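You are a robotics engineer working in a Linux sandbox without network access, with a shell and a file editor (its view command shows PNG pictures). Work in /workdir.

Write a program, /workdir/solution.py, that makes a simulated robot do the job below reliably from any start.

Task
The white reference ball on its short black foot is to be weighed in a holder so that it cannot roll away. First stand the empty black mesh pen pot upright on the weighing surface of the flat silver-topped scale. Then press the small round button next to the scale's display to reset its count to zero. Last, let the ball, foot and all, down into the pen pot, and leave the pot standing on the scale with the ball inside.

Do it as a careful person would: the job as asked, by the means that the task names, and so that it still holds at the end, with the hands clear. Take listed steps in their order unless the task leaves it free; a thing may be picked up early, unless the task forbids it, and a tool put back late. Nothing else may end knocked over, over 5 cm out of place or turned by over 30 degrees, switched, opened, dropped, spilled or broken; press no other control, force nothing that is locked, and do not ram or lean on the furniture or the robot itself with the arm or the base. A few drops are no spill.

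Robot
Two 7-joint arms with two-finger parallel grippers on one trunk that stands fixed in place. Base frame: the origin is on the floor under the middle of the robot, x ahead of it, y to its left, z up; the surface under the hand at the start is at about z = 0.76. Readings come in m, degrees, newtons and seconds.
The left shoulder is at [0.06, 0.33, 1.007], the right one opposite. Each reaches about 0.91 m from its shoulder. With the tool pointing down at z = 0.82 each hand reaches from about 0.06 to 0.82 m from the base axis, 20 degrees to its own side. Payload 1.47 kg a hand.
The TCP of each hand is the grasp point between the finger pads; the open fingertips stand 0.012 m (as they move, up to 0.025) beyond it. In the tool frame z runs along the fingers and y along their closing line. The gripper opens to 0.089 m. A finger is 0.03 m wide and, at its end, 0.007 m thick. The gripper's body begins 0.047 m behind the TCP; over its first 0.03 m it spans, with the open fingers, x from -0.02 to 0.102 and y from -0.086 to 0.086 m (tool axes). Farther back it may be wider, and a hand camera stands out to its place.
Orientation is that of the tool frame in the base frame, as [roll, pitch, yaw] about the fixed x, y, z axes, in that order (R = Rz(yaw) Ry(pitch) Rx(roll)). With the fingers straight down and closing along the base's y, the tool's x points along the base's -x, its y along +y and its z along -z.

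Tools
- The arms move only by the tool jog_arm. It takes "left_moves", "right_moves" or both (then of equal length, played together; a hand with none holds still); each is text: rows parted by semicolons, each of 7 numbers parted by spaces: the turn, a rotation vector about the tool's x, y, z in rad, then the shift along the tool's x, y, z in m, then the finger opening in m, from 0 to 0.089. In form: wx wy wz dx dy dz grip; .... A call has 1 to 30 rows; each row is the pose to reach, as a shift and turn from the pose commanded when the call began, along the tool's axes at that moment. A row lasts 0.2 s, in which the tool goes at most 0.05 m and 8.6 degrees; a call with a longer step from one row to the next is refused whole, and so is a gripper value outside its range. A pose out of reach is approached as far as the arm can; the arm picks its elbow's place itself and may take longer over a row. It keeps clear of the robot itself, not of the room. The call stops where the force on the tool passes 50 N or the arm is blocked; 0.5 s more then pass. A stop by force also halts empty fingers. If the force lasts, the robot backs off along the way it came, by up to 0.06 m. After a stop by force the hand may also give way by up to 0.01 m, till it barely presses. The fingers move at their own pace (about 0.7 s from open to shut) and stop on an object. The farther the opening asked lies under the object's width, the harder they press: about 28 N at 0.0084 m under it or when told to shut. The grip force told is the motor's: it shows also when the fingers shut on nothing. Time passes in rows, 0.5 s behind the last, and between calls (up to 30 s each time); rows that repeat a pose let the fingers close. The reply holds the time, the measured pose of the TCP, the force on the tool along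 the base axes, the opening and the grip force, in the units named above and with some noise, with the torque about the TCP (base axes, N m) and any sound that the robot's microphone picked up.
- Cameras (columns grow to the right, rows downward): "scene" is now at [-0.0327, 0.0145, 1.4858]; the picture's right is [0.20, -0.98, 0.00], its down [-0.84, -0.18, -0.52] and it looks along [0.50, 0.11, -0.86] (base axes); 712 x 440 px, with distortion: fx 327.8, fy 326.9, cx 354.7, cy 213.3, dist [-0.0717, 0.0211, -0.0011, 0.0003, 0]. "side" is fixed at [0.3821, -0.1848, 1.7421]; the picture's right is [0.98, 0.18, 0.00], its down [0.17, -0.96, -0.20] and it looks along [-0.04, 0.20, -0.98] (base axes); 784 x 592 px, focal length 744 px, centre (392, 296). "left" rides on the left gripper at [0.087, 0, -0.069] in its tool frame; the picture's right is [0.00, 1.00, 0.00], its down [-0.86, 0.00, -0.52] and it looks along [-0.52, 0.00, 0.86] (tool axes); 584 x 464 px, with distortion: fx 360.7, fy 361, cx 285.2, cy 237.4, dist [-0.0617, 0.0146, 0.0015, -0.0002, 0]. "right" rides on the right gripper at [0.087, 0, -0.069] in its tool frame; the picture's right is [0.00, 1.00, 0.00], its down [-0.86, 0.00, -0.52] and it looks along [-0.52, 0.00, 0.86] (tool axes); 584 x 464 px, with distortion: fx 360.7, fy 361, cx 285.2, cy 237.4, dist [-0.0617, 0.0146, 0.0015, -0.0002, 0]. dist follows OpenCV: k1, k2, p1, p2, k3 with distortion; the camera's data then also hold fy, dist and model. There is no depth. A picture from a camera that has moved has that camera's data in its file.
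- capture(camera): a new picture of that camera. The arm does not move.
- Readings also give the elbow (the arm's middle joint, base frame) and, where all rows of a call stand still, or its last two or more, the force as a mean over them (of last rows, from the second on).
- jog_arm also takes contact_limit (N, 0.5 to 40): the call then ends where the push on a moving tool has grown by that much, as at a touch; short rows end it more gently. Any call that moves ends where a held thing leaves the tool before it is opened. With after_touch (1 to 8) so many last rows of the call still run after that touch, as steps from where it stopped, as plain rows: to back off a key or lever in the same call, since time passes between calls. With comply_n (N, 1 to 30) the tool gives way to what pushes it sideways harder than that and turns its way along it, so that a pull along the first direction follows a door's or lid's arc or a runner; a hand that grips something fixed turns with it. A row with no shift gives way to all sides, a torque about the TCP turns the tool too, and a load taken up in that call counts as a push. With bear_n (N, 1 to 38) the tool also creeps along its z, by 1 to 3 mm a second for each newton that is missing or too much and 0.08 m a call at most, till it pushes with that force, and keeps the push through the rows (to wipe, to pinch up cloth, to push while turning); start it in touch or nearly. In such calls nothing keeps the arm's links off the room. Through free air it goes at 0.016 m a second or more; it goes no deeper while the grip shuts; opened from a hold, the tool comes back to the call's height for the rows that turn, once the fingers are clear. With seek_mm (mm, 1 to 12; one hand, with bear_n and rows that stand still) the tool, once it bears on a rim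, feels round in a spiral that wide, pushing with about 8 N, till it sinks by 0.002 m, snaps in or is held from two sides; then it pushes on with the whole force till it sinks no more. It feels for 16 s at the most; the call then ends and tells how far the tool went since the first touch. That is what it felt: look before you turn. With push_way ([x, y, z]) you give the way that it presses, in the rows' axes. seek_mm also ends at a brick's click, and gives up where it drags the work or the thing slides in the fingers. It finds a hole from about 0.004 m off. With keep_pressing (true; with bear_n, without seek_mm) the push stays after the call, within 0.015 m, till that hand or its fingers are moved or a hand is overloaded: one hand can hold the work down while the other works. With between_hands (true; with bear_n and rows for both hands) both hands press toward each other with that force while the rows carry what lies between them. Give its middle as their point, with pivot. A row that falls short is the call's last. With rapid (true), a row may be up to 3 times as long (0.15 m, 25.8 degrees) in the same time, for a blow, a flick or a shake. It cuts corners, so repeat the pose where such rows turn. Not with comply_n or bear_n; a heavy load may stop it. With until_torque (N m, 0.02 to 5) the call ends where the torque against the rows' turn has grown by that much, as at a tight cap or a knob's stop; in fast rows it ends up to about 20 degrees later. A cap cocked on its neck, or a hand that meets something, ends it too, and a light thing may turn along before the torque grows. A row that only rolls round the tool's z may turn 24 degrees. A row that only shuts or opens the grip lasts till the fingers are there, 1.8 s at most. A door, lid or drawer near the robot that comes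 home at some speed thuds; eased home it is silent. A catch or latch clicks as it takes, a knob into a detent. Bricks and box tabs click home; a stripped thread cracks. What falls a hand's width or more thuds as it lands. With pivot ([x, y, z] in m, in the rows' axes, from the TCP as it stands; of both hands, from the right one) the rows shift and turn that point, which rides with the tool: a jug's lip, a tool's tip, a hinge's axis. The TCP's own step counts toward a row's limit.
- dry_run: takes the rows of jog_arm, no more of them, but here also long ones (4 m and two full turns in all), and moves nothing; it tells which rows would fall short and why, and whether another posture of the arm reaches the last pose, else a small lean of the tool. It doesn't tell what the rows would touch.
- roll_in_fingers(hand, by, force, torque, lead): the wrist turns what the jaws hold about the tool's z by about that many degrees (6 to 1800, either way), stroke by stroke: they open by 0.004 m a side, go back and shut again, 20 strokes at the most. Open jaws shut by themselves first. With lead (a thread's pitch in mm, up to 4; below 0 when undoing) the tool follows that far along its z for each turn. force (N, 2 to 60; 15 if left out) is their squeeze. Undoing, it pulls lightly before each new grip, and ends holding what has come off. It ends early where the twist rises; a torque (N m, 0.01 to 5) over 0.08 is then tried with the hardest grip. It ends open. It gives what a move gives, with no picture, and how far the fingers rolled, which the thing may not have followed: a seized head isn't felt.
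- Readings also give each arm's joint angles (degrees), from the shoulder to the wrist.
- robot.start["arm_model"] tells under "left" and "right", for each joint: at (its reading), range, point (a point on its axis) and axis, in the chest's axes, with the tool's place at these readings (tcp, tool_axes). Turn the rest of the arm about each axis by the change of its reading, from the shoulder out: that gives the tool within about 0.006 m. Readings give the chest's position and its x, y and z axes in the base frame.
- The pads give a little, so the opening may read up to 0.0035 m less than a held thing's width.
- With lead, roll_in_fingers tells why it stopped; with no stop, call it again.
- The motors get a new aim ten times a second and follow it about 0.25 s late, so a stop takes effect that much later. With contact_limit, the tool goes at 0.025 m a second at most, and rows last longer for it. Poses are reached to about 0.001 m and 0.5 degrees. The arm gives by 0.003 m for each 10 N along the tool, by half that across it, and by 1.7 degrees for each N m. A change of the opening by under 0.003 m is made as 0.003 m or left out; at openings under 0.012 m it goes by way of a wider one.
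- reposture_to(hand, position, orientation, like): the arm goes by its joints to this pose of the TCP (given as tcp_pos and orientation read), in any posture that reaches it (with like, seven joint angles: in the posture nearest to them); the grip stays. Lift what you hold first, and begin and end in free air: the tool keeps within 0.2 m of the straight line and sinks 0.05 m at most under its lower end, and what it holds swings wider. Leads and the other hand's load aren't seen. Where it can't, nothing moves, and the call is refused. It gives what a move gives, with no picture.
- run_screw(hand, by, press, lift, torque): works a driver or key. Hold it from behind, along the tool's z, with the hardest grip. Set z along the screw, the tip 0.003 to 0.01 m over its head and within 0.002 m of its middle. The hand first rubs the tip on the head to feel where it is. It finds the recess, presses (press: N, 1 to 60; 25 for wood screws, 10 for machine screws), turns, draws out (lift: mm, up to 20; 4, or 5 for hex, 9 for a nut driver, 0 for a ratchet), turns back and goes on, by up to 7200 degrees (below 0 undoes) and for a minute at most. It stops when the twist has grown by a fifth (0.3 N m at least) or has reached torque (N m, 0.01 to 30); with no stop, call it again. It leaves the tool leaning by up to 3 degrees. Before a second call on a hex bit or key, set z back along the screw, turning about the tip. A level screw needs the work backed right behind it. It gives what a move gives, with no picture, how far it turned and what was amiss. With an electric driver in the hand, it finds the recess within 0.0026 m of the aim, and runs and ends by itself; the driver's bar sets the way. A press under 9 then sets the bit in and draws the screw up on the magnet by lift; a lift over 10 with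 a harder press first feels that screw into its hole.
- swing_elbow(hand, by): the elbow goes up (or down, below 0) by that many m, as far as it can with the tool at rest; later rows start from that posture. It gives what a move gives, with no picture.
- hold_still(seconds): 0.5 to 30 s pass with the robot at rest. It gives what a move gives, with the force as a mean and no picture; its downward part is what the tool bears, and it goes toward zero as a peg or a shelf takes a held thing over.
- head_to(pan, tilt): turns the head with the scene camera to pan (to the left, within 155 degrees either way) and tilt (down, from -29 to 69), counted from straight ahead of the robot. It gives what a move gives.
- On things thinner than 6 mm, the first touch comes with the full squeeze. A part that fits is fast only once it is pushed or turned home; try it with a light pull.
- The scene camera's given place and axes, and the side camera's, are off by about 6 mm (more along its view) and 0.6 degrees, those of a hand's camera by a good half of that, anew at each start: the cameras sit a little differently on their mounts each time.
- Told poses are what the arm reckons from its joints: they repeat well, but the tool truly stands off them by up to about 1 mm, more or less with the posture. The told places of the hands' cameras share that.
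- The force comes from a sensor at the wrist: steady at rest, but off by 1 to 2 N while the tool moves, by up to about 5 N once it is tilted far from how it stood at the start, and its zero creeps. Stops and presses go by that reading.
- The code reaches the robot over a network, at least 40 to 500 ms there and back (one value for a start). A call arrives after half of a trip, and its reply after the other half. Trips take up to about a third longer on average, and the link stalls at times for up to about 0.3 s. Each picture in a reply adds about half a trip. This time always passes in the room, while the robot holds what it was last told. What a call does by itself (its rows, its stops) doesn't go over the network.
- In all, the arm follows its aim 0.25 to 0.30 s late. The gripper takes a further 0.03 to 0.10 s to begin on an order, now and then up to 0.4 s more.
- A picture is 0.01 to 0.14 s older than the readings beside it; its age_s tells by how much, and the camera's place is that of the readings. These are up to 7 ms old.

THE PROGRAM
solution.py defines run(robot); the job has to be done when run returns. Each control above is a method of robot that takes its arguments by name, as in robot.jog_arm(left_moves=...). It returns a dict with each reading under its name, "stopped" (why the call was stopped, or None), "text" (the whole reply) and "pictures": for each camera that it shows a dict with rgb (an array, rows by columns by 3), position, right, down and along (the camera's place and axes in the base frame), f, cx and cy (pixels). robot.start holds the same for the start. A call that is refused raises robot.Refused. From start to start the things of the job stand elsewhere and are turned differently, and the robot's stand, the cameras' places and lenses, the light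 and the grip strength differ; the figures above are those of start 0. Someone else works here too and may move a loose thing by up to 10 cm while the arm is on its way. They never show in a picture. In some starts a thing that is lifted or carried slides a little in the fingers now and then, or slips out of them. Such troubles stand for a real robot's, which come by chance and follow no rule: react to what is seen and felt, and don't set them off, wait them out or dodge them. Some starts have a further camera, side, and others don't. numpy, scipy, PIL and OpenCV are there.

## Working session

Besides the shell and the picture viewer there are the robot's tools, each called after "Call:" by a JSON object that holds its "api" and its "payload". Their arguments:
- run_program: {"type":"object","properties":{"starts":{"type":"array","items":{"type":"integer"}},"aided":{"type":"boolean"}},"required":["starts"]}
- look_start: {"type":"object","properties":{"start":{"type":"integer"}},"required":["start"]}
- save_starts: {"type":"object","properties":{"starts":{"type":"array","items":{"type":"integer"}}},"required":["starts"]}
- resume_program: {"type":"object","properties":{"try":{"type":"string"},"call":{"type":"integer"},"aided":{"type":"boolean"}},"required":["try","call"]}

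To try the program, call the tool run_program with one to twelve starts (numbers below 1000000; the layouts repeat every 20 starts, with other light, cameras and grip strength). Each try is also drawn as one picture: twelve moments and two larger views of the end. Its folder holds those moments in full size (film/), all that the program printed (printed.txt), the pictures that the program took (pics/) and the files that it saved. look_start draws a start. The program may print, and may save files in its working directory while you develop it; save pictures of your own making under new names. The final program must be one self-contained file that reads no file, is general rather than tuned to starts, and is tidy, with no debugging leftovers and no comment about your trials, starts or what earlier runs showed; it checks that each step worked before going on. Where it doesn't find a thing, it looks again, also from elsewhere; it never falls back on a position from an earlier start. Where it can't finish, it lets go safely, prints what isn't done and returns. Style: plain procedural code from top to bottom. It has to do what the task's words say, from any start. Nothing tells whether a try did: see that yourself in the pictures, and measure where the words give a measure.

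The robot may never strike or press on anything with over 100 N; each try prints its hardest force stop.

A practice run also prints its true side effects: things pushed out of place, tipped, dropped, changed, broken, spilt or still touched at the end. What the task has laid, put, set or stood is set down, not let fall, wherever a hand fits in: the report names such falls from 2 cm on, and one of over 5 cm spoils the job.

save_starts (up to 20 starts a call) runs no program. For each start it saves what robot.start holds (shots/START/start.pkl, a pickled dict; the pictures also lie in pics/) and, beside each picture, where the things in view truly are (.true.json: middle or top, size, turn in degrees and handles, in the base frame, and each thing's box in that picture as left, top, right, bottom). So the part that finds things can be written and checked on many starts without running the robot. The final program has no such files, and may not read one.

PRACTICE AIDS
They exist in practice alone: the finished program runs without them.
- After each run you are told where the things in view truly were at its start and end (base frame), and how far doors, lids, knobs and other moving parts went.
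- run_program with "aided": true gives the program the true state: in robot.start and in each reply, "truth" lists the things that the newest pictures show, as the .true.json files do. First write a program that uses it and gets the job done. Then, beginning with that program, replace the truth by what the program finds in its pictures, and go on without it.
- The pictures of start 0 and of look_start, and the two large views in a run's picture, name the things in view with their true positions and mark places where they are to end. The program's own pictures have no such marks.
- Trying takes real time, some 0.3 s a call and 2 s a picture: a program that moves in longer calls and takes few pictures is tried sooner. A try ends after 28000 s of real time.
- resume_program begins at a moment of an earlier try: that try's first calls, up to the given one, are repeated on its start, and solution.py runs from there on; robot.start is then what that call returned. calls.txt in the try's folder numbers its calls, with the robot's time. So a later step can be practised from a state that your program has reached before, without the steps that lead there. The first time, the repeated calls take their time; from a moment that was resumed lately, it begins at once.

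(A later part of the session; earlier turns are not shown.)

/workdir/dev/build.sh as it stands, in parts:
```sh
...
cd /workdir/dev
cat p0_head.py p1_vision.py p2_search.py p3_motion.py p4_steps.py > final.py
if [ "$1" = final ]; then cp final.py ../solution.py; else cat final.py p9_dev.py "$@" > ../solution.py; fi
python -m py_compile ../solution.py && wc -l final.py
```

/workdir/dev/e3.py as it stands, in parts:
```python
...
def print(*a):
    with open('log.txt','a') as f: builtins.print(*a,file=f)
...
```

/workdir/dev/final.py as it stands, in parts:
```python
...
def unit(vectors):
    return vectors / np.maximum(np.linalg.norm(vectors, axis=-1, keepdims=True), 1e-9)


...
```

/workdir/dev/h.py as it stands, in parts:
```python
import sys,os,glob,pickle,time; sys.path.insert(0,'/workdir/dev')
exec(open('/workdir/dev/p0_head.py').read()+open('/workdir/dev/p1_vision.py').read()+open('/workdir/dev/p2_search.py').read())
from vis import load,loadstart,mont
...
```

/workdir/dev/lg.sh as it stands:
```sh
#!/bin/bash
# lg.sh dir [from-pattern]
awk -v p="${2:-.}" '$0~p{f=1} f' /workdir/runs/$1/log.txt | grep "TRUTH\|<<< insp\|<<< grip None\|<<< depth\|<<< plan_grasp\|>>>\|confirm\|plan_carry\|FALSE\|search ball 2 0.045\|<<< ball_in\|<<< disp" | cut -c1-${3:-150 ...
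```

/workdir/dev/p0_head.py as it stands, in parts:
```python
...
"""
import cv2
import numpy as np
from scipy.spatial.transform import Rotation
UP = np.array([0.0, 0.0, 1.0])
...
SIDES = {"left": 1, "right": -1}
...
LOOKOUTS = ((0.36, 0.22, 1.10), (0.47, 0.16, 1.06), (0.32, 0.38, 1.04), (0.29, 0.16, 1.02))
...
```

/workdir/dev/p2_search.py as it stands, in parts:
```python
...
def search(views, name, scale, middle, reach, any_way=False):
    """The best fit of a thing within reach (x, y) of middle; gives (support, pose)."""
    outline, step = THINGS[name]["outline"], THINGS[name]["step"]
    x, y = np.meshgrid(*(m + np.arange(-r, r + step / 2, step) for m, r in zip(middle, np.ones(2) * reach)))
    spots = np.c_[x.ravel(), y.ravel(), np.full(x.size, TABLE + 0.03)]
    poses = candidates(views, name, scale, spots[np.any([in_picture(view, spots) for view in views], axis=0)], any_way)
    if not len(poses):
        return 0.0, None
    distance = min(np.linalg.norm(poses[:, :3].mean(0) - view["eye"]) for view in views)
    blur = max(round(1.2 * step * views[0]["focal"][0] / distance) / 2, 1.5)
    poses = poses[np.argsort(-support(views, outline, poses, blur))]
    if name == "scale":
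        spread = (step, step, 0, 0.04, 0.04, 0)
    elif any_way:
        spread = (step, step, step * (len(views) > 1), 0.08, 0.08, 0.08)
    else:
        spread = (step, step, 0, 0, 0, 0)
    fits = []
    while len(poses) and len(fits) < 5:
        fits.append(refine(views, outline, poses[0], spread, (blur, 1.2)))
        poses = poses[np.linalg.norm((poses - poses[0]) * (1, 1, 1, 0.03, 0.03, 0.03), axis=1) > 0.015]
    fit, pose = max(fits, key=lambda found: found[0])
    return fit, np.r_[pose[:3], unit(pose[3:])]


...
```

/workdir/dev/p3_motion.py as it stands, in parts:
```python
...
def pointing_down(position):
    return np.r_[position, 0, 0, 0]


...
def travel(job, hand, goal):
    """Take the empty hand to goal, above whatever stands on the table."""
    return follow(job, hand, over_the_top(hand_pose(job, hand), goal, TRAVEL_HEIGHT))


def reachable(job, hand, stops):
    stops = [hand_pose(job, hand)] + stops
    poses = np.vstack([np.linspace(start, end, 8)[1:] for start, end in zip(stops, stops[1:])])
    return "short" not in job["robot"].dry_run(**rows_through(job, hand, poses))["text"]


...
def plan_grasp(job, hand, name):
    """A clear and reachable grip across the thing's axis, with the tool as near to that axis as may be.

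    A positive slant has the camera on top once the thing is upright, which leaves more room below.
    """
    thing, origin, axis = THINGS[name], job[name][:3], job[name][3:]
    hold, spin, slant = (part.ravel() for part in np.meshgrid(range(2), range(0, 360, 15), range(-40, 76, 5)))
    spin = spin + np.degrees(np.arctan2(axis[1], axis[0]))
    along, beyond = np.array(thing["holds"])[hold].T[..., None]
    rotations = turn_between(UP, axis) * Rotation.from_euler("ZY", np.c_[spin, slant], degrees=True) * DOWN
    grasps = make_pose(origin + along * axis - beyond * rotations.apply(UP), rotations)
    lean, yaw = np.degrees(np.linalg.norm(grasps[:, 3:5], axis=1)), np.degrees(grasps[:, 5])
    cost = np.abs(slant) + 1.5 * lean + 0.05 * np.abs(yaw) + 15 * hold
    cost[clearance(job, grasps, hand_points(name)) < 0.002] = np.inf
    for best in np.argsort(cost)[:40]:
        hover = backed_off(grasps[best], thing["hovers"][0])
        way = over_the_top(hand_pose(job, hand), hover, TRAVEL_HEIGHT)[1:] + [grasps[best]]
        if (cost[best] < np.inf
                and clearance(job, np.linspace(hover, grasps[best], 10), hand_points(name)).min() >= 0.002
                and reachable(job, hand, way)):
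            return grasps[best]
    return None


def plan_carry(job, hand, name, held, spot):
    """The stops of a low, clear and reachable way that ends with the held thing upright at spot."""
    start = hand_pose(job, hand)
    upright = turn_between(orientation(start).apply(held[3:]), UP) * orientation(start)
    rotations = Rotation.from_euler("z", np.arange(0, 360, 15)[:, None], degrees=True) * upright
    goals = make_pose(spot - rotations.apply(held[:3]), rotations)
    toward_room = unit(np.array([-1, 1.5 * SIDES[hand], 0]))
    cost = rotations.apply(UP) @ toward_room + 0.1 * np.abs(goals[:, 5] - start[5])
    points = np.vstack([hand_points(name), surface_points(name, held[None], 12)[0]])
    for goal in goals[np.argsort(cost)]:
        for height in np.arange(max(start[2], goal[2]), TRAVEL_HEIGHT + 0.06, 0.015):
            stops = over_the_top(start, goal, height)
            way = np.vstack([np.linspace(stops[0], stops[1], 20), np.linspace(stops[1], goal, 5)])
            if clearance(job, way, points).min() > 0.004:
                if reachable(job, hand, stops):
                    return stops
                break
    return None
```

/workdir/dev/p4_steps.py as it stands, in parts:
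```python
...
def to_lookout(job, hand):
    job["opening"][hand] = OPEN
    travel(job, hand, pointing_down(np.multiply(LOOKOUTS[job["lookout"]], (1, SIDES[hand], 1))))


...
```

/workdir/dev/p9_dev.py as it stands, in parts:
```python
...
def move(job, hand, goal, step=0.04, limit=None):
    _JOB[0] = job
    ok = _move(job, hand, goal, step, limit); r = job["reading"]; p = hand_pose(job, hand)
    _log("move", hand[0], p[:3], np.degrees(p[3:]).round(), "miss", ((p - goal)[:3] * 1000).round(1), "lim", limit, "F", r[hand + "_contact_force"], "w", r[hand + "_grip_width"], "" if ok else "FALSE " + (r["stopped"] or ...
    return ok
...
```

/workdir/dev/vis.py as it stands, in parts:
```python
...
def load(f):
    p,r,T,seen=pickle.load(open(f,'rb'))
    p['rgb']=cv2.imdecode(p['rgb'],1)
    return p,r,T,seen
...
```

```bash
cd /workdir; ls runs | tail -30; ./dev/lg.sh 013_start34 DROPPED 170 | head -120; grep -n DROPPED runs/013_start34/log.txt
```

```text
007_start6
008_start13
008_start14
008_start15
008_start16
008_start17
008_start18
008_start19
008_start21
008_start22
008_start23
008_start24
008_start8
009_start21
009_start8
010_start25
010_start26
010_start27
010_start28
011_start27
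012_start27
012_start29
012_start30
012_start31
013_start27
013_start29
013_start31
013_start32
013_start33
013_start34
 111.9 >>> set_down
 123.6    TRUTH reference sphere [0.544, 0.13, 0.775] tilt 92
 123.6 >>> lower_ball
 147.8   search ball 2 0.045 True fit 0.51 [ 0.5313  0.14    0.7764 -0.7694  0.6263  0.1253] err [-1.2  0.6 -0.5] tilt 83/92 1.7s
 147.8 <<< inspect True
 147.8 <<< plan_grasp [ 0.5297  0.1413  0.7973 -0.086  -0.1056 -0.6833]
 156.8   confirm ball fit 0.32 moved [-4.6  2.4] err [-5.8  3.   5.1] tilt 83/92
 156.8 <<< grip None
 161.0 >>> lower_ball
 183.8   search ball 2 0.045 True fit 0.49 [ 0.531   0.1394  0.7773 -0.7655  0.6315  0.1236] err [-1.5 -0.1  0.5] tilt 83/92 2.3s
 183.8 <<< inspect True
 183.8 <<< plan_grasp [ 0.5294  0.1407  0.7972 -0.0877 -0.1063 -0.6898]
 191.3   confirm ball fit 0.34 moved [-4.5  3.2] err [-6.   3.1  5. ] tilt 83/92
 191.3 <<< grip None
 195.5 >>> lower_ball
 225.2   search ball 2 0.045 True fit 0.51 [ 0.5307  0.1396  0.7781 -0.7696  0.6263  0.1244] err [-1.8  0.2  1.3] tilt 83/92 2.1s
 225.2 <<< inspect True
 225.2 <<< plan_grasp [ 0.529   0.1409  0.7973 -0.0866 -0.1063 -0.6831]
 232.6   confirm ball fit 0.32 moved [-4.   2.9] err [-5.8  3.1  5. ] tilt 83/92
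 232.6 <<< grip None
 238.0 >>> lower_ball
 263.3   search ball 2 0.045 True fit 0.51 [ 0.5323  0.1391  0.7751 -0.7654  0.6307  0.1283] err [-0.2 -0.4 -1.8] tilt 83/92 2.5s
 263.3 <<< inspect True
 263.3 <<< plan_grasp [ 0.5308  0.1404  0.7905 -0.0847 -0.1028 -0.6892]
 270.8   confirm ball fit 0.39 moved [-1.1  0.5] err [-1.3  0.  -1.8] tilt 83/92
 272.5   confirm ball fit 0.47 moved [-0.7  0. ] err [-2.   0.1 -1.8] tilt 83/92
 277.9 <<< depth_in_hand -0.0014999999999999944
 277.9 plan_carry [array([  0.529,   0.141,   0.839,  -4.799,  -6.022, -39.293]), array([  0.535,   0.162,   0.839, -70.238, -26.098, 110.602]), array([  0.535,   0.162, 
 280.4 move l [0.529  0.1406 0.8391] [ -5.  -6. -39.] miss [ 0.4 -0.5  0.2] lim None F [-0.4, -0.2, -0.9] w 0.0265 FALSE stopped in row 3 (left hand): the held thing left
 280.4 >>> set_down
 287.0    TRUTH reference sphere [0.533, 0.137, 0.775] tilt 92
 287.0 >>> lower_ball
 308.0   search ball 2 0.045 True fit 0.50 [ 0.5216  0.1476  0.7764 -0.7037  0.6952  0.1463] err [-0.8  0.1 -0.8] tilt 82/92 2.5s
 308.0 <<< inspect True
 308.0 <<< plan_grasp [ 0.5204  0.1488  0.7918 -0.0808 -0.0818 -0.7793]
 316.0   confirm ball fit 0.39 moved [-0.9  0.6] err [-1.7  0.7 -0.8] tilt 82/92
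 317.6   confirm ball fit 0.48 moved [-1.   1.5] err [-2.7  2.2 -0.8] tilt 82/92
 323.0 <<< depth_in_hand -0.000999999999999994
 323.0 plan_carry [array([  0.518,   0.151,   0.839,  -4.384,  -4.809, -44.983]), array([  0.531,   0.16 ,   0.839, -64.973, -37.632, 119.802]), array([  0.531,   0.16 , 
 333.3 >>> set_down
 336.4 move l [0.5341 0.1585 0.8192] [-66. -38. 119.] miss [ 1.8 -1.4 39.2] lim 3 F [1.7, -2.7, 1.3] w 0.0292 FALSE stopped in row 12 (left hand): the arm was blocked (fo
 348.5    TRUTH reference sphere [0.541, 0.151, 0.789] tilt 0
 348.5 >>> lower_ball
 359.6 <<< inspect True
 359.6 <<< plan_grasp [ 0.5407  0.1511  0.82    0.     -0.      0.    ]
 363.4   confirm ball fit 0.56 moved [ 0.6 -0.4] err [ 0.3 -0.2  0.5] tilt 0/0
 364.9   confirm ball fit 0.59 moved [0.4 0.1] err [ 0.8 -0.1  0.5] tilt 0/0
 370.1 <<< depth_in_hand 0.0005000000000000074
 370.1 plan_carry [array([0.542, 0.151, 0.85 , 0.   , 0.1  , 0.   ]), array([0.538, 0.148, 0.85 , 0.   , 0.1  , 0.   ]), array([0.538, 0.148, 0.85 , 0.   , 0.1  , 0.   ])
 373.0    TRUTH reference sphere [0.538, 0.149, 0.82] tilt 0
 373.0 <<< depth_in_hand -0.0014999999999999944
 376.5 move l [0.5369 0.0685 0.9535] [-0.  0.  0.] miss [ 1.  70.5 -0.2] lim None F [-0.7, -0.1, -1.7] w 0.0292 FALSE 
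 380.4 >>> set_down
 383.7 move l [0.538  0.1486 0.8198] [-0. -0. -0.] miss [ 0.1  0.6 39.8] lim 3 F [-0.9, -0.3, -0.1] w 0.0292 FALSE stopped in row 12 (left hand): the force on the tool ch
 390.3    TRUTH reference sphere [0.538, 0.147, 0.789] tilt 0
 400.0 move l [0.5004 0.0758 1.0266] [-0. -0.  0.] miss [-75.5  77.6  40.6] lim None F [-0.9, -0.1, -0.4] w 0.0887 FALSE 
 408.1 <<< ball_in_pot False
 408.1 >>> lower_ball
 413.1 <<< inspect True
 413.1 <<< plan_grasp [ 0.5378  0.1471  0.82    0.     -0.      0.    ]
 417.4   confirm ball fit 0.54 moved [0.5 0.1] err [0.4 0.2 0.5] tilt 0/0
 419.0   confirm ball fit 0.57 moved [-0.  -0.2] err [ 0.4 -0.   0.5] tilt 0/0
 424.3 <<< depth_in_hand -0.0004999999999999935
 424.3 plan_carry [array([ 0.538,  0.146,  0.85 ,  0.1  , -0.2  ,  0.   ]), array([ 0.539,  0.147,  0.85 ,  0.1  , -0.2  ,  0.   ]), array([ 0.539,  0.147,  0.85 ,  0.1  
 426.2    TRUTH reference sphere [0.538, 0.147, 0.819] tilt 0
 426.2 <<< depth_in_hand -0.0004999999999999935
 429.7 move l [0.5356 0.0608 0.9532] [-0. -1.  0.] miss [-0.3 62.6 -0.8] lim None F [-1.0, -0.3, -1.4] w 0.0292 FALSE 
 433.7 >>> set_down
 436.8 move l [0.5391 0.1465 0.8214] [ 1. -0.  0.] miss [ 0.3  0.  41.4] lim 3 F [-0.5, -0.3, 0.1] w 0.0292 FALSE stopped in row 12 (left hand): the force on the tool cha
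 444.7    TRUTH reference sphere [0.54, 0.146, 0.789] tilt 0
 453.2 move l [0.4999 0.078  1.0266] [-0.  0.  0.] miss [-75.8  80.1  40.6] lim None F [-0.6, -0.2, -0.4] w 0.0887 FALSE 
 465.1 <<< ball_in_pot False
 465.1 >>> lower_ball
 470.6 <<< inspect True
 470.6 <<< plan_grasp [ 0.5392  0.1463  0.82    0.     -0.      0.    ]
 475.6   confirm ball fit 0.54 moved [0.6 0. ] err [-0.3  0.3  0.5] tilt 0/0
 477.4   confirm ball fit 0.58 moved [ 0.6 -0.5] err [ 0.3 -0.3  0.5] tilt 0/0
 482.5 <<< depth_in_hand 6.938893903907228e-18
 482.5 plan_carry [array([ 0.54 ,  0.146,  0.85 ,  0.1  , -0.   ,  0.   ]), array([ 0.538,  0.148,  0.85 ,  0.1  , -0.   ,  0.   ]), array([ 0.538,  0.148,  0.85 ,  0.1  
 485.5    TRUTH reference sphere [0.537, 0.148, 0.82] tilt 0
 485.5 <<< depth_in_hand 6.938893903907228e-18
 489.2 move l [0.5354 0.0645 0.9534] [-0.  0. -0.] miss [-0.3 66.6 -0.7] lim None F [-0.8, -0.1, -1.4] w 0.0292 FALSE 
 493.4 >>> set_down
 496.4 move l [0.5381 0.1472 0.8232] [ 0. -0.  0.] miss [ 0.8  0.  43.2] lim 3 F [-0.5, 0.0, 0.0] w 0.0292 FALSE stopped in row 12 (left hand): the force on the tool chan
 504.2    TRUTH reference sphere [0.539, 0.146, 0.789] tilt 0
 514.2 move l [0.4991 0.0765 1.0272] [-0.  0. -0.] miss [-77.1  78.3  41.2] lim None F [-0.5, 0.0, -0.5] w 0.0887 FALSE 
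 523.5 <<< ball_in_pot False
 523.5 >>> lower_ball
 529.2 <<< inspect True
 529.2 <<< plan_grasp [ 0.5388  0.1458  0.82    0.     -0.      0.    ]
 534.2   confirm ball fit 0.54 moved [0.3 0.2] err [ 0.1 -0.   0.5] tilt 0/0
 535.9   confirm ball fit 0.57 moved [ 0.5 -0.7] err [ 0.6 -0.7  0.5] tilt 0/0
 541.5 <<< depth_in_hand 6.938893903907228e-18
 541.5 plan_carry [array([ 0.54 ,  0.146,  0.85 ,  0.3  , -0.099,  0.1  ]), array([ 0.541,  0.147,  0.85 ,  0.3  , -0.099,  0.1  ]), array([ 0.541,  0.147,  0.85 ,  0.3  
 544.6    TRUTH reference sphere [0.541, 0.147, 0.819] tilt 0
 544.6 <<< depth_in_hand 6.938893903907228e-18
 548.1 move l [0.5379 0.0702 0.953 ] [ 0. -0. -0.] miss [ 1.7 72.  -0.7] lim None F [-0.8, 0.4, -1.8] w 0.0292 FALSE 
 552.0 >>> set_down
 555.6 move l [0.5417 0.146  0.8196] [ 0. -0.  0.] miss [ 0.  -0.2 39.6] lim 3 F [-0.7, 0.5, 0.0] w 0.0292 FALSE stopped in row 13 (left hand): the force on the tool chan
 562.3    TRUTH reference sphere [0.541, 0.146, 0.789] tilt 0
 570.8 move l [0.501  0.0766 1.0258] [ 0. -0.  0.] miss [-75.5  78.3  39.8] lim None F [-0.7, 0.3, -0.5] w 0.0887 FALSE 
 580.6 <<< ball_in_pot False
 580.6 >>> lower_ball
 586.4 <<< inspect True
 586.4 <<< plan_grasp [ 0.5407  0.1466  0.82    0.     -0.      0.    ]
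 590.7   confirm ball fit 0.52 moved [-0.1 -0. ] err [-0.4  0.6  0.5] tilt 0/0
 593.2   confirm ball fit 0.53 moved [ 0.2 -0.4] err [-0.2  0.2  0.5] tilt 0/0
 598.6 <<< depth_in_hand -0.000999999999999994
 598.6 plan_carry [array([ 0.541,  0.146,  0.851, -0.1  , -0.   ,  0.1  ]), array([ 0.54 ,  0.147,  0.851, -0.1  , -0.   ,  0.1  ]), array([ 0.54 ,  0.147,  0.851, -0.1  
 600.6    TRUTH reference sphere [0.541, 0.146, 0.819] tilt 0
 600.6 <<< depth_in_hand -0.000999999999999994
 604.3 move l [0.5377 0.0697 0.9542] [-0. -0. -0.] miss [ 1.2 71.4 -0.7] lim None F [-0.8, 1.0, -1.1] w 0.0292 FALSE 
 608.1 >>> set_down
 611.2 move l [0.5414 0.1451 0.8207] [-0.  0.  0.] miss [-0.2 -0.6 40.7] lim 3 F [-1.1, 0.4, -0.3] w 0.0292 FALSE stopped in row 12 (left hand): the force on the tool cha
 618.4    TRUTH reference sphere [0.542, 0.146, 0.789] tilt 0
 629.7 move l [0.4997 0.0762 1.0259] [-0. -0. -0.] miss [-76.4  78.   39.9] lim None F [-0.6, 0.7, -0.2] w 0.0887 FALSE 
 639.0 <<< ball_in_pot False
 639.0 >>> lower_ball
 644.9 <<< inspect True
 644.9 <<< plan_grasp [ 0.5418  0.1459  0.82    0.     -0.      0.    ]
112: 111.9 DROPPED
```

```bash
cd /workdir/runs/013_start34; ls | head -30; ls | wc -l; sed -n 1,12p calls.txt | cut -c1-300; awk '$1>320 && $1<402' log.txt | cut -c1-220
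```

```text
01_survey_left.pk
02_survey_right.pk
03_inspect_right.pk
04_inspect_right.pk
05_grip_right.pk
06_grip_right.pk
07_depth_in_hand_right.pk
08_depth_in_hand_right.pk
09_stand_pot_left.pk
100_survey_right.pk
101_ball_in_pot_left.pk
102_ball_in_pot_right.pk
103_inspect_left.pk
104_inspect_left.pk
105_grip_left.pk
106_grip_left.pk
107_depth_in_hand_left.pk
108_survey_left.pk
109_survey_right.pk
10_stand_pot_left.pk
110_ball_in_pot_left.pk
111_ball_in_pot_right.pk
112_inspect_left.pk
113_inspect_left.pk
114_grip_left.pk
115_grip_left.pk
116_depth_in_hand_left.pk
117_depth_in_hand_left.pk
118_survey_left.pk
119_survey_right.pk
170
1 1.6 s jog_arm
2 2.8 s jog_arm
3 4.1 s jog_arm
4 4.3 s capture
5 6.1 s jog_arm
6 6.3 s capture
7 7.2 s capture
8 7.6 s capture
9 15.8 s jog_arm
10 16.1 s capture
11 17.8 s jog_arm
12 18.1 s capture
 321.3 move l [0.5182 0.1509 0.7918] [ -5.  -5. -45.] miss [-0.3  0.   0. ] lim 4 F [-0.5, -0.2, -0.9] w 0.0496 
 323.0 fingers left 0.027 0.0292 18.3
 323.0 <<< grip [-0.0002 -0.0002  0.0158  0.9663 -0.0047 -0.2574]
 323.0 look 50 depth_in_hand left
 323.0 <<< depth_in_hand -0.000999999999999994
 323.0 plan_carry [array([  0.518,   0.151,   0.839,  -4.384,  -4.809, -44.983]), array([  0.531,   0.16 ,   0.839, -64.973, -37.632, 119.802]), array([  0.531,   0.16 ,   0.839, -64.973, -37.632, 119.802])]
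 325.2 move l [0.5182 0.1515 0.8382] [ -4.  -5. -45.] miss [-0.2  0.4 -0.6] lim None F [-0.6, -0.3, -1.8] w 0.0292 
 333.3 move l [0.5323 0.1599 0.8396] [-65. -38. 120.] miss [ 1.  -0.1  0.8] lim None F [0.5, -2.8, -2.9] w 0.0292 
 333.3 >>> set_down
 336.4 move l [0.5341 0.1585 0.8192] [-66. -38. 119.] miss [ 1.8 -1.4 39.2] lim 3 F [1.7, -2.7, 1.3] w 0.0292 FALSE stopped in row 12 (left hand): the arm was blocked (forearm on something outside); the com
 338.3 fingers left 0.05 0.0503 0.1
 340.0 move l [0.5043 0.2092 0.8339] [-66. -38. 119.] miss [0.1 0.9 0.4] lim None F [0.4, -2.8, -1.8] w 0.0503 
 341.4 move l [0.5045 0.2092 0.9496] [-66. -38. 119.] miss [ 0.2  0.  -0.4] lim None F [0.2, -2.6, -2.3] w 0.0884 
 348.5 move l [0.3606 0.2201 1.0997] [-0.  0. -0.] miss [ 0.6  0.1 -0.3] lim None F [-0.7, -0.1, -0.3] w 0.0884 
 348.5    TRUTH reference sphere [0.541, 0.151, 0.789] tilt 0
 348.5 look 51 survey left
 348.5 look 52 survey right
 348.5   search scale 1 (0.24, 0.55) False fit 0.59 [0.5202 0.0041 0.778  0.9999 0.0106 0.    ] err [0.2 4.1 0. ] tilt 90/0 1.6s
 348.5   search scale 1 (0.24, 0.55) False fit 0.64 [ 0.5187 -0.0038  0.778   1.     -0.0081  0.    ] err [-1.3 -3.8  0. ] tilt 90/0 1.1s
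 348.5   search scale 2 0.008 False fit 0.50 [ 0.5191 -0.002   0.778   1.     -0.005   0.    ] err [-0.9 -2.  -0. ] tilt 90/0 0.2s
 348.5   search pot 1 (0.24, 0.55) False fit 0.25 [0.5373 0.005  0.778  0.     0.     1.    ] err [-1.7  3.   0. ] tilt 0/0 1.4s
 348.5   search pot 1 (0.24, 0.55) False fit 0.48 [ 0.5359 -0.002   0.778   0.      0.      1.    ] err [-3.1 -4.   0. ] tilt 0/0 1.2s
 348.5   search ball 1 (0.24, 0.55) False fit 0.46 [0.539  0.1523 0.8045 0.     0.     1.    ] err [-2.   1.3  0.5] tilt 0/0 0.3s
 348.5   search ball 1 (0.24, 0.55) False fit 0.36 [0.538  0.1443 0.8045 0.     0.     1.    ] err [-3.  -6.7  0.5] tilt 0/0 0.3s
 348.5 >>> lower_ball
 357.6 move l [0.499  0.1981 0.9591] [ 0. -0.  0.] miss [-0.   0.8 -0.9] lim None F [-0.8, -0.2, -0.9] w 0.0884 
 357.6 look 53 inspect left
 359.6 move l [0.4992 0.1062 0.9605] [ 0. -0.  0.] miss [ 0.2 -1.1  0.5] lim None F [-0.9, 0.0, -0.2] w 0.0884 
 359.6 look 54 inspect left
 359.6   search ball 2 0.05 False fit 0.53 [0.5407 0.1511 0.8045 0.     0.     1.    ] err [-0.3  0.1  0.5] tilt 0/0 0.5s
 359.6 <<< inspect True
 359.6 <<< plan_grasp [ 0.5407  0.1511  0.82    0.     -0.      0.    ]
 362.1 move l [0.5399 0.1516 0.9496] [ 0.  0. -0.] miss [-0.8  0.5 -0.4] lim None F [-0.9, -0.3, -0.4] w 0.0503 
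 363.4 move l [0.5416 0.1514 0.8845] [-0. -0. -0.] miss [ 0.9  0.3 -0.5] lim None F [-0.8, 0.2, -0.7] w 0.0503 
 363.4 look 55 grip left
 363.4   confirm ball fit 0.56 moved [ 0.6 -0.4] err [ 0.3 -0.2  0.5] tilt 0/0
 364.9 move l [0.5407 0.1501 0.8557] [-0.  0.  0.] miss [-0.6 -0.7  0.7] lim None F [-1.3, -0.3, -0.3] w 0.0503 
 364.9 look 56 grip left
 364.9   confirm ball fit 0.59 moved [0.4 0.1] err [ 0.8 -0.1  0.5] tilt 0/0
 366.5 move l [0.5425 0.1508 0.8525] [-0.  0.  0.] miss [ 0.7 -0.1  0.5] lim None F [-0.5, 0.0, -0.6] w 0.0503 
 368.6 move l [0.5415 0.1508 0.8194] [-0.  0.  0.] miss [-0.3 -0.1 -0.6] lim 4 F [-1.0, 0.0, -0.4] w 0.0503 
 370.1 fingers left 0.027 0.0292 18.0
 370.1 <<< grip [-0.0002 -0.      0.0152  0.0017  0.     -1.    ]
 370.1 look 57 depth_in_hand left
 370.1 <<< depth_in_hand 0.0005000000000000074
 370.1 plan_carry [array([0.542, 0.151, 0.85 , 0.   , 0.1  , 0.   ]), array([0.538, 0.148, 0.85 , 0.   , 0.1  , 0.   ]), array([0.538, 0.148, 0.85 , 0.   , 0.1  , 0.   ])]
 372.0 move l [0.5411 0.1509 0.8492] [-0.  0.  0.] miss [-0.5  0.  -0.5] lim None F [-0.6, -0.1, -1.6] w 0.0292 
 373.0 move l [0.5374 0.1483 0.8502] [-0.  0.  0.] miss [-0.2  0.3  0.5] lim None F [-0.7, -0.3, -1.5] w 0.0292 
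 373.0    TRUTH reference sphere [0.538, 0.149, 0.82] tilt 0
 373.0 look 58 depth_in_hand left
 373.0 <<< depth_in_hand -0.0014999999999999944
 374.9 move l [0.5377 0.1477 0.9535] [0. 0. 0.] miss [ 0.3 -0.6 -0.2] lim None F [-0.7, -0.5, -1.9] w 0.0292 
 376.5 move l [0.5369 0.0685 0.9535] [-0.  0.  0.] miss [ 1.  70.5 -0.2] lim None F [-0.7, -0.1, -1.7] w 0.0292 FALSE 
 377.6 move l [0.5368 0.0685 0.9533] [-0.  0.  0.] miss [-0.1  0.  -0.4] lim None F [-0.9, -0.1, -1.8] w 0.0292 
 379.0 move l [0.5365 0.1482 0.954 ] [-0. -0. -0.] miss [-0.9 -0.1  0.3] lim None F [-0.6, 0.1, -1.5] w 0.0292 
 380.4 move l [0.5379 0.148  0.8506] [-0. -0. -0.] miss [ 0.5 -0.3  0.4] lim None F [-0.4, -0.6, -1.1] w 0.0292 
 380.4 >>> set_down
 383.7 move l [0.538  0.1486 0.8198] [-0. -0. -0.] miss [ 0.1  0.6 39.8] lim 3 F [-0.9, -0.3, -0.1] w 0.0292 FALSE stopped in row 12 (left hand): the force on the tool changed by as much as was asked; the 
 385.2 fingers left 0.05 0.0503 0.1
 386.6 move l [0.538  0.1486 0.8795] [-0. -0. -0.] miss [ 0.1 -0.1 -0.3] lim None F [-0.8, -0.1, -0.4] w 0.0503 
 387.9 move l [0.5381 0.1489 0.9504] [-0.  0.  0.] miss [0.1 0.3 0.4] lim None F [-0.7, -0.4, -0.7] w 0.0887 
 390.3 move l [0.3602 0.2193 1.0995] [0. 0. 0.] miss [ 0.2 -0.7 -0.5] lim None F [-0.8, 0.1, -0.5] w 0.0887 
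 390.3    TRUTH reference sphere [0.538, 0.147, 0.789] tilt 0
 390.3 look 59 survey left
 390.3 look 60 survey right
 390.3   search scale 1 (0.24, 0.55) False fit 0.59 [0.5199 0.0042 0.778  1.     0.0053 0.    ] err [-0.1  4.2 -0. ] tilt 90/0 1.9s
 390.3   search scale 1 (0.24, 0.55) False fit 0.64 [ 0.5186 -0.0036  0.778   1.     -0.0074  0.    ] err [-1.4 -3.6 -0. ] tilt 90/0 1.9s
 390.3   search scale 2 0.008 False fit 0.50 [ 0.5192 -0.0026  0.778   0.9999 -0.0144  0.    ] err [-0.8 -2.6  0. ] tilt 90/0 0.3s
 390.3   search pot 1 (0.24, 0.55) False fit 0.25 [0.537 0.005 0.778 0.    0.    1.   ] err [-2.  3.  0.] tilt 0/0 1.3s
 390.3   search pot 1 (0.24, 0.55) False fit 0.48 [ 0.5359 -0.0018  0.778   0.      0.      1.    ] err [-3.1 -3.8  0. ] tilt 0/0 1.2s
 400.0 move l [0.5004 0.0758 1.0266] [-0. -0.  0.] miss [-75.5  77.6  40.6] lim None F [-0.9, -0.1, -0.4] w 0.0887 FALSE 
 400.0 look 61 ball_in_pot left
```

```bash
cd /workdir; python - <<'E'
import pickle
s=pickle.load(open('shots/0/start.pkl','rb'))
print(s.keys())
import pprint; pprint.pprint(s['arm_model'],width=200)
print(s['text'][:3000])
E
```

```text
dict_keys(['stopped', 'text', 'clock', 'left_tcp_pos', 'left_orientation', 'left_contact_force', 'left_moment', 'left_grip_width', 'left_gripper_force', 'left_joint angles', 'left_elbow', 'right_tcp_pos', 'right_orientation', 'right_contact_force', 'right_moment', 'right_grip_width', 'right_gripper_force', 'right_joint angles', 'right_elbow', 'chest position', 'chest axes', 'head pan, tilt', 'pictures', 'arm_model'])
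{'left': {'at': [47.03, -12.44, -8.99, 95.43, -1.92, 96.86, -142.01],
          'axis': [[0.0, 0.0, -1.0], [0.7317, 0.6816, 0.0], [0.1469, -0.1577, -0.9765], [0.6188, 0.7848, -0.0337], [-0.7821, 0.6116, -0.1195], [0.616, 0.7878, -0.0003], [0.0002, 0.0003, 1.0]],
          'point': [[0.06, 0.33, 0.0], [0.06, 0.33, 0.0], [0.017, 0.3762, 0.2861], [0.0575, 0.3447, 0.2973], [0.3197, 0.143, 0.4151], [0.3197, 0.143, 0.4151], [0.3795, 0.0962, 0.3181]],
          'range': [[-175.0, 175.0], [-116.0, 118.0], [-175.0, 175.0], [-3.0, 181.0], [-175.0, 175.0], [-95.0, 178.0], [-175.0, 175.0]],
          'slides': [False, False, False, False, False, False, False],
          'tcp': [0.3795, 0.0962, 0.1683],
          'tool_axes': [[-1.0, 0.0007, 0.0002], [0.0007, 1.0, -0.0003], [-0.0002, -0.0003, -1.0]]},
 'right': {'at': [73.72, -43.88, -41.15, 124.78, -27.2, 91.02, -138.98],
           'axis': [[0.0, 0.0, 1.0], [-0.9599, 0.2803, 0.0], [-0.1943, -0.6654, 0.7207], [-0.5898, 0.6664, 0.4562], [0.7547, 0.6559, 0.0176], [-0.656, 0.7548, -0.001], [0.0005, -0.0009, -1.0]],
           'point': [[0.06, -0.33, 0.0], [0.06, -0.33, 0.0], [0.0031, -0.525, 0.2112], [0.0442, -0.5073, 0.2386], [0.325, -0.3102, 0.3136], [0.325, -0.3102, 0.3136], [0.3824, -0.2604, 0.2165]],
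           'range': [[-175.0, 175.0], [-116.0, 118.0], [-175.0, 175.0], [-3.0, 181.0], [-175.0, 175.0], [-95.0, 178.0], [-175.0, 175.0]],
           'slides': [False, False, False, False, False, False, False],
           'tcp': [0.3824, -0.2605, 0.0667],
           'tool_axes': [[-1.0, 0.0004, -0.0005], [0.0004, 1.0, -0.0009], [0.0005, -0.0009, -1.0]]}}
clock: 0.0
left_tcp_pos: [0.3795, 0.0962, 1.1755]
left_orientation: [180.0, 0.0, 179.9]
left_contact_force: [0.0, 0.0, 0.0]
left_moment: [0.0, 0.0, 0.0]
left_grip_width: 0.0887
left_gripper_force: 0.1
left_joint angles: [47.0, -12.4, -9.0, 95.4, -1.9, 96.9, -142.0]
left_elbow: [0.058, 0.345, 1.304]
right_tcp_pos: [0.3821, -0.2607, 1.0737]
right_orientation: [-179.9, 0.0, 180.0]
right_contact_force: [0.0, 0.0, 0.0]
right_moment: [0.0, 0.0, 0.0]
right_grip_width: 0.0887
right_gripper_force: 0.0
right_joint angles: [73.7, -43.9, -41.2, 124.8, -27.2, 91.0, -139.0]
right_elbow: [0.0439, -0.5071, 1.2459]
chest position: [0.0001, -0.0001, 1.007]
chest axes: [[1.0, -0.0002, 0.0], [0.0002, 1.0, 0.0], [0.0, 0.0, 1.0]]
head pan, tilt: [11.8, 59.0]
```

```bash
cd /workdir; awk '$2>322 && $2<350' runs/013_start34/calls.txt | head -60; cat > solution.py <<'E'
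def run(robot):
    r = robot.start
    print({k: r[k] for k in r if 'joint' in k or 'elbow' in k or 'tcp' in k or 'orient' in k})
    print(r['text'][:1500])
    try:
        r = robot.reposture_to(hand="left", position=list(r['left_tcp_pos']), orientation=list(r['left_orientation']), like=[47.0, -12.4, -9.0, 95.4, -1.9, 96.9, -142.0])
        print(r['text'])
    except robot.Refused as e:
        print("refused", e)
E
```

```text
148 323.0 s jog_arm
149 323.2 s capture
150 323.8 s dry_run
151 325.2 s jog_arm
152 330.4 s jog_arm
153 333.3 s jog_arm
154 336.4 s jog_arm
155 338.3 s jog_arm
156 340.0 s jog_arm
157 341.4 s jog_arm
158 346.7 s jog_arm
159 348.5 s jog_arm
160 348.8 s capture
161 349.1 s capture
```

Call:
{"api": "resume_program", "payload": {"try": "013_start34", "call": 159, "aided": true}}

```text
start 34: the program ran to its end; ended at 354 s after 1 calls; force stops 0; side effects: none; picture: runs/014_start34/film.png
truly, at the start (base frame, m): pen pot middle [0.414, -0.241, 0.809], turned -64.0 degrees; bench scale pan top [0.538, 0.0, 0.778], turned -90.0 degrees; bench scale tare button middle [0.434, -0.055, 0.779], slid to -0.0 (shut 0.0, open 0.002); reference sphere middle [0.376, 0.167, 0.789], turned -56.0 degrees; bench scale middle [0.52, 0.0, 0.769], turned -90.0 degrees
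truly, at the end (base frame, m): pen pot middle [0.539, 0.002, 0.827], turned -68.0 degrees; bench scale pan top [0.538, 0.0, 0.778], turned -90.0 degrees; bench scale tare button middle [0.434, -0.055, 0.779], slid to -0.0 (shut 0.0, open 0.002); reference sphere middle [0.541, 0.151, 0.789], turned -117.0 degrees; bench scale middle [0.52, 0.0, 0.769], turned -90.0 degrees
truly, parts that move: bench scale tare button slides from 0 (shut) to 2 (open) mm: -0 at the start, -0 to 1.6 on the way, -0 at the end; scan button slides from 0 (shut) to 3 (open) mm: -0 at the start, -0 to -0 on the way, -0 at the end
{'left_tcp_pos': [0.3608, 0.2203, 1.0997], 'left_orientation': [-179.8, 0.0, 179.7], 'left_joint angles': [-80.8, -25.3, 73.8, 97.9, -155.6, -89.6, -9.2], 'left_elbow': [0.0921, 0.211, 1.2781], 'right_tcp_pos': [0.3606, -0.2198, 1.0988], 'right_orientation': [179.8, 0.1, 179.9], 'right_joint angles': [71.0, -39.6, -33.7, 122.3, -20.6, 91.9, -136.9], 'right_elbow': [0.0381, -0.484, 1.2612], "left joints allow a turn about the tool's z of": [190.0, -190.0]}
clock: 348.5
left_tcp_pos: [0.3608, 0.2203, 1.0997]
left_orientation: [-179.8, 0.0, 179.7]
left_contact_force: [-0.7, -0.1, -0.3]
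left_moment: [0.0, -0.12, 0.0]
left_grip_width: 0.0884
left_gripper_force: 0.1
left_joint angles: [-80.8, -25.3, 73.8, 97.9, -155.6, -89.6, -9.2]
left_elbow: [0.0921, 0.211, 1.2781]
right_tcp_pos: [0.3606, -0.2198, 1.0988]
right_orientation: [179.8, 0.1, 179.9]
right_contact_force: [-0.3, 0.1, 0.2]
right_moment: [0.0, -0.04, -0.01]
right_grip_width: 0.0884
right_gripper_force: 0.0
right_joint angles: [71.0, -39.6, -33.7, 122.3, -20.6, 91.9, -136.9]
right_elbow: [0.0381, -0.484, 1.2612]
left joints allow a turn about the tool's z of: [190.0, -190.0]
chest position: [-0.0001, -0.0, 1.007]
chest axes: [[1.0, 0.0, 0.0], [0.0, 1.0, 0.0], [0.0, 0.0, 1.0]]
head pan, tilt: [-26.2, 61.8]
hardest press of base, trunk or arm so far: 54 N
stops so far: 1
clock: 353.7
left_tcp_pos: [0.3611, 0.2206, 1.0995]
left_orientation: [-179.7, 0.0, 179.8]
left_contact_force: [-0.8, -0.1, -0.3]
left_moment: [0.0, -0.13, -0.01]
left_grip_width: 0.0884
left_gripper_force: 0.1
left_joint angles: [49.3, -33.1, -20.7, 122.9, -10.9, 88.3, -148.1]
left_elbow: [-0.003, 0.4318, 1.2789]
right_tcp_pos: [0.3606, -0.2199, 1.0988]
right_orientation: [179.8, 0.1, 179.9]
right_contact_force: [-0.4, 0.0, 0.0]
right_moment: [0.01, -0.07, -0.02]
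right_grip_width: 0.0884
right_gripper_force: 0.0
right_joint angles: [71.0, -39.6, -33.7, 122.3, -20.6, 91.9, -136.9]
right_elbow: [0.0381, -0.484, 1.2612]
chest position: [-0.0001, -0.0, 1.007]
chest axes: [[1.0, 0.0, 0.0], [0.0, 1.0, 0.0], [0.0, 0.0, 1.0]]
head pan, tilt: [-26.2, 61.8]
hardest press of base, trunk or arm so far: 54 N
stops so far: 1
```

```bash
cd /workdir/dev; python - <<'E'
import pickle,glob,numpy as np
for i in range(20):
    s=pickle.load(open(f'/workdir/shots/{i}/start.pkl','rb'))
    print(i,s['left_joint angles'],s['right_joint angles'],s['left_tcp_pos'],s['right_tcp_pos'])
E
cat b6.py
```

```text
0 [47.0, -12.4, -9.0, 95.4, -1.9, 96.9, -142.0] [73.7, -43.9, -41.2, 124.8, -27.2, 91.0, -139.0] [0.3795, 0.0962, 1.1755] [0.3821, -0.2607, 1.0737]
1 [45.0, -14.7, -6.9, 111.8, -1.8, 82.7, -141.4] [74.8, -42.9, -39.6, 118.4, -25.9, 96.4, -139.5] [0.3818, 0.088, 1.0907] [0.3806, -0.2635, 1.1102]
2 [49.5, -14.7, -11.2, 102.2, -2.8, 92.3, -141.4] [74.3, -43.8, -39.6, 120.2, -26.3, 95.6, -139.4] [0.3786, 0.0997, 1.1474] [0.3787, -0.2653, 1.1022]
3 [43.0, -13.4, -4.8, 105.5, -1.1, 87.8, -141.6] [62.6, -44.0, -22.8, 117.5, -16.1, 103.6, -138.2] [0.3822, 0.0846, 1.1219] [0.3066, -0.2443, 1.1578]
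4 [15.0, 0.7, 18.4, 89.6, -0.2, 89.7, -146.6] [65.6, -35.8, -24.9, 112.8, -14.5, 100.1, -137.6] [0.4575, 0.0699, 1.1281] [0.3339, -0.2045, 1.1591]
5 [68.6, -26.4, -26.8, 107.2, -11.7, 96.5, -137.2] [57.9, -26.8, -20.5, 118.9, -9.1, 86.3, -140.1] [0.3594, 0.155, 1.1585] [0.3606, -0.1518, 1.0988]
6 [35.5, -12.1, 2.3, 105.1, 0.5, 86.9, -142.3] [67.3, -34.8, -25.6, 110.3, -14.6, 101.5, -137.2] [0.3845, 0.0756, 1.1173] [0.3353, -0.2014, 1.1691]
7 [63.8, -32.7, -24.6, 117.0, -13.1, 93.2, -138.1] [58.7, -26.8, -21.3, 121.5, -9.5, 83.8, -139.6] [0.3467, 0.1821, 1.1265] [0.3613, -0.1494, 1.0828]
8 [35.1, 3.1, 13.2, 92.0, -0.7, 85.0, -131.6] [-70.3, -18.5, 39.4, 102.7, 11.5, 91.8, 147.9] [0.3902, -0.0345, 1.0976] [0.4336, -0.4753, 1.1368]
9 [50.0, -17.4, -12.1, 112.3, -3.6, 84.7, -141.2] [75.8, -46.7, -38.6, 117.7, -27.6, 100.6, -138.4] [0.3772, 0.1044, 1.101] [0.3692, -0.2792, 1.1219]
10 [51.0, -16.8, -13.2, 102.0, -3.8, 94.4, -142.0] [64.5, -34.8, -25.0, 117.0, -14.0, 95.0, -137.7] [0.374, 0.1156, 1.1586] [0.3413, -0.1927, 1.1331]
11 [42.3, -13.5, -4.7, 102.9, -1.1, 90.5, -142.2] [67.0, -34.9, -25.5, 111.0, -14.5, 100.8, -137.2] [0.3812, 0.0899, 1.1377] [0.336, -0.2007, 1.1658]
12 [42.7, -10.8, -4.6, 94.3, -0.9, 96.4, -141.9] [86.3, -35.0, -49.2, 102.5, -26.2, 100.9, -142.4] [0.3822, 0.0851, 1.1737] [0.4281, -0.2562, 1.1527]
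13 [51.3, -17.9, -13.2, 113.6, -4.3, 83.9, -141.1] [73.4, -47.0, -38.9, 121.7, -27.4, 97.2, -139.0] [0.3768, 0.1071, 1.0947] [0.3694, -0.2785, 1.1011]
14 [52.5, -19.6, -14.9, 109.6, -4.9, 89.3, -141.5] [74.5, -43.2, -40.5, 121.8, -26.5, 93.3, -139.2] [0.3724, 0.122, 1.1274] [0.3824, -0.2592, 1.0905]
15 [36.8, -13.0, 9.9, 95.9, 2.4, 97.1, -133.4] [74.4, -54.1, -35.2, 118.5, -29.3, 107.7, -137.7] [0.3178, 0.0339, 1.1756] [0.34, -0.3138, 1.1347]
16 [34.2, -9.2, 4.4, 97.1, 0.7, 92.0, -141.5] [68.5, -36.2, -25.8, 109.1, -15.4, 103.8, -136.6] [0.3862, 0.0644, 1.1476] [0.33, -0.2108, 1.1791]
17 [56.1, -26.7, -19.3, 120.3, -8.5, 85.1, -140.6] [63.7, -35.1, -24.9, 119.7, -14.0, 92.8, -137.7] [0.3603, 0.1516, 1.0916] [0.3414, -0.1916, 1.119]
18 [64.3, -25.3, -24.0, 104.7, -10.1, 98.5, -139.1] [63.6, -33.3, -24.8, 118.6, -13.3, 92.0, -137.9] [0.3577, 0.1595, 1.1719] [0.3468, -0.1829, 1.1193]
19 [34.1, -9.3, 3.8, 95.0, 0.6, 94.4, -142.1] [67.0, -34.9, -25.5, 111.0, -14.5, 100.9, -137.2] [0.3855, 0.0711, 1.1607] [0.3359, -0.2009, 1.1658]
import sys
exec(open('h.py').read())
import multiprocessing as mp
exec(open(sys.argv[1]).read()) if len(sys.argv)>1 and sys.argv[1]!='-' else None
for a in sys.argv[2:]: exec(a)
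def num(f): return int(os.path.basename(f).split('_')[0])
def info(f):
    v,T,J=pk(f); t=T['reference sphere']; return v,T,truepose(T,'scale'),np.array(t['centre']),t['tilt']
if not os.path.exists('b6_set.pk'):
    pos=[];neg=[];seen=set()
    for f in pks('*_left','0[01][0-9]_*'):
        who=f.split('_')[-2]
        if who not in('survey','inspect','grip'): continue
        v,T,J=pk(f)
        if 'reference sphere' not in T or 'pen pot' not in T: continue
        v,T,S,c,tilt=info(f)
        key=(os.path.dirname(f),tuple((v['hp'][:3]*50).round()),tuple((c*100).round()))
        if key in seen: continue
        seen.add(key)
        if c[2]<0.7 or outside_scale(S,c)<0: continue
        u=project(v,c)
        if not(in_picture(v,c+UP*0.035) and in_picture(v,c-UP*0.035)) or u[1]<25: continue
        if u[1]>290 and (u[0]<175 or u[0]>395): continue
        pos.append((f,who,tilt>10))
    for d in('010_start25','012_start31','012_start27','008_start21'):
        ks=set()
        for f in pks('survey_*',d)[4:]:
            v,T,J=pk(f); k=tuple((v['hp'][:3]*50).round())
            if k not in ks and (k[1]>0 or len([q for q in ks if q[1]<0])<2): ks.add(k); neg.append(f)
    pickle.dump((pos,neg),open('b6_set.pk','wb'))
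pos,neg=pickle.load(open('b6_set.pk','rb'))
def tru(a):
    f,who,ly=a; v,T,S,c,tilt=info(f)
    s,x=search([v],'ball',S,c,0.012 if not ly else 0.02,ly)
    e=99 if x is None else np.linalg.norm((x[:3]-0.015*x[3:]-c)[:2])*1000
    return who+(' lying' if ly else ''),s,f.split('/')[-2][1:3]+short(f),e
_cand=candidates
def fal(f):
    global candidates
    v,T,S,c,tilt=info(f)
    candidates=lambda views,name,scale,spots,aw:_cand(views,name,scale,spots[np.linalg.norm(spots[:,:2]-c[:2],axis=1)>0.07],aw)
    r=[search([v],'ball',S,WORK_MIDDLE,WORK_REACH,aw) for aw in(False,True)]; candidates=_cand
    return [(s,f.split('/')[-2][1:3]+short(f)[5:10],None if x is None else (x[:2]-S[:2]).round(2)) for s,x in r]
with mp.Pool(2) as p: R=p.map(tru,pos,4); F=p.map(fal,neg,1)
for k in sorted({r[0] for r in R}):
    a=sorted((r[1],r[2],r[3]) for r in R if r[0]==k); e=np.array([r[2] for r in a])
    print('  %-13s n%3d p10 %.2f med %.2f err med %.1f p90 %.1f max %.1f |'%(k,len(a),a[len(a)//10][0],a[len(a)//2][0],np.median(e),np.percentile(e,90),e.max()),*['%.2f %s'%(q[0],q[1][:12]) for q in a[:4]])
for i in(0,1): print('  false',i,*['%.2f %s %s'%q for q in sorted([r[i] for r in F],key=lambda q:-q[0])[:5]])
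```

```bash
cd /workdir/dev; python - <<'E'
import re
def sub(f,a,b):
    s=open(f).read(); assert s.count(a)==1,(f,a,s.count(a)); open(f,'w').write(s.replace(a,b))
sub('p2_search.py',"spread = (step, step, step * (len(views) > 1), 0.08, 0.08, 0.08)","spread = (step, step, step * (len(views) > 1), 0.08, 0.08, 0)")
sub('p3_motion.py',"range(-40, 76, 5)","range(-40, 71, 5)")
sub('p3_motion.py','''    toward_room = unit(np.array([-1, 1.5 * SIDES[hand], 0]))
    cost = rotations.apply(UP) @ toward_room + 0.1 * np.abs(goals[:, 5] - start[5])
''','''    cost = SIDES[hand] * rotations.apply(UP)[:, 1] + 0.1 * np.abs(goals[:, 5] - start[5])
''')
sub('p3_motion.py','''    """The stops of a low, clear and reachable way that ends with the held thing upright at spot."""
''','''    """The stops of a low, clear and reachable way that ends with the held thing upright at spot.

    A hand that has to lean for this leans out to its own side, which keeps its forearm high.
    """
''')
sub('p3_motion.py','''def reachable(job, hand, stops):''','''def unflip_wrist(job, hand):
    """A wrist that has flipped over while the hand leaned far has little reach left: turn it back."""
    reading, robot = job["reading"], job["robot"]
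    if reading[hand + "_joint angles"][5] < 0:
        with contextlib.suppress(robot.Refused):
            job["reading"] = robot.reposture_to(hand=hand, position=reading[hand + "_tcp_pos"],
                                                orientation=reading[hand + "_orientation"],
                                                like=robot.start[hand + "_joint angles"])


def reachable(job, hand, stops):''')
sub('p0_head.py',"import cv2\n","import contextlib\n\nimport cv2\n")
sub('p4_steps.py','''    travel(job, hand, pointing_down(np.multiply(LOOKOUTS[job["lookout"]], (1, SIDES[hand], 1))))
''','''    if travel(job, hand, pointing_down(np.multiply(LOOKOUTS[job["lookout"]], (1, SIDES[hand], 1)))):
        unflip_wrist(job, hand)
''')
sub('p9_dev.py','''"w", r[hand + "_grip_width"],''','''"w", r[hand + "_grip_width"], "j", np.round(r[hand + "_joint angles"]).astype(int),''')
E
time python b6.py -
```

```text
  grip          n 58 p10 0.47 med 0.53 err med 1.0 p90 2.0 max 6.2 | 0.43 08start13/20 0.43 08start24/28 0.43 08start17/20 0.44 08start17/19
  grip lying    n  6 p10 0.26 med 0.46 err med 2.9 p90 3.7 max 4.1 | 0.26 12start29/39 0.29 12start29/38 0.41 12start27/43 0.46 12start30/32
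  inspect       n 60 p10 0.44 med 0.50 err med 1.6 p90 2.7 max 4.3 | 0.41 09start21/17 0.41 08start21/25 0.42 08start14/17 0.42 08start14/18
  inspect lying n 37 p10 0.40 med 0.48 err med 1.3 p90 2.1 max 2.3 | 0.31 12start29/36 0.38 08start8/62_ 0.39 10start27/40 0.40 10start27/41
  survey        n 34 p10 0.42 med 0.49 err med 2.0 p90 4.3 max 8.4 | 0.41 12start31/33 0.41 12start31/55 0.42 10start25/01 0.42 08start21/01
  survey lying  n 18 p10 0.31 med 0.46 err med 2.5 p90 5.6 max 19.1 | 0.28 08start21/42 0.31 12start29/34 0.37 10start27/10 0.39 10start27/56
  false 0 0.18 1227/19 [-0.17 -0.37] 0.18 1025/88 [-0.11  0.07] 0.16 1231/16 [-0.1  -0.01] 0.16 1231/15 [-0.1   0.04] 0.16 1025/15 [-0.1   0.03]
  false 1 0.41 0821/42 [ 0.08 -0.1 ] 0.32 1231/16 [0.06 0.09] 0.26 1231/22 [ 0.23 -0.25] 0.26 1025/16 [ 0.05 -0.05] 0.25 1025/34 [0.01 0.04]
real	1m43.489s
user	3m16.299s
sys	0m4.955s
```

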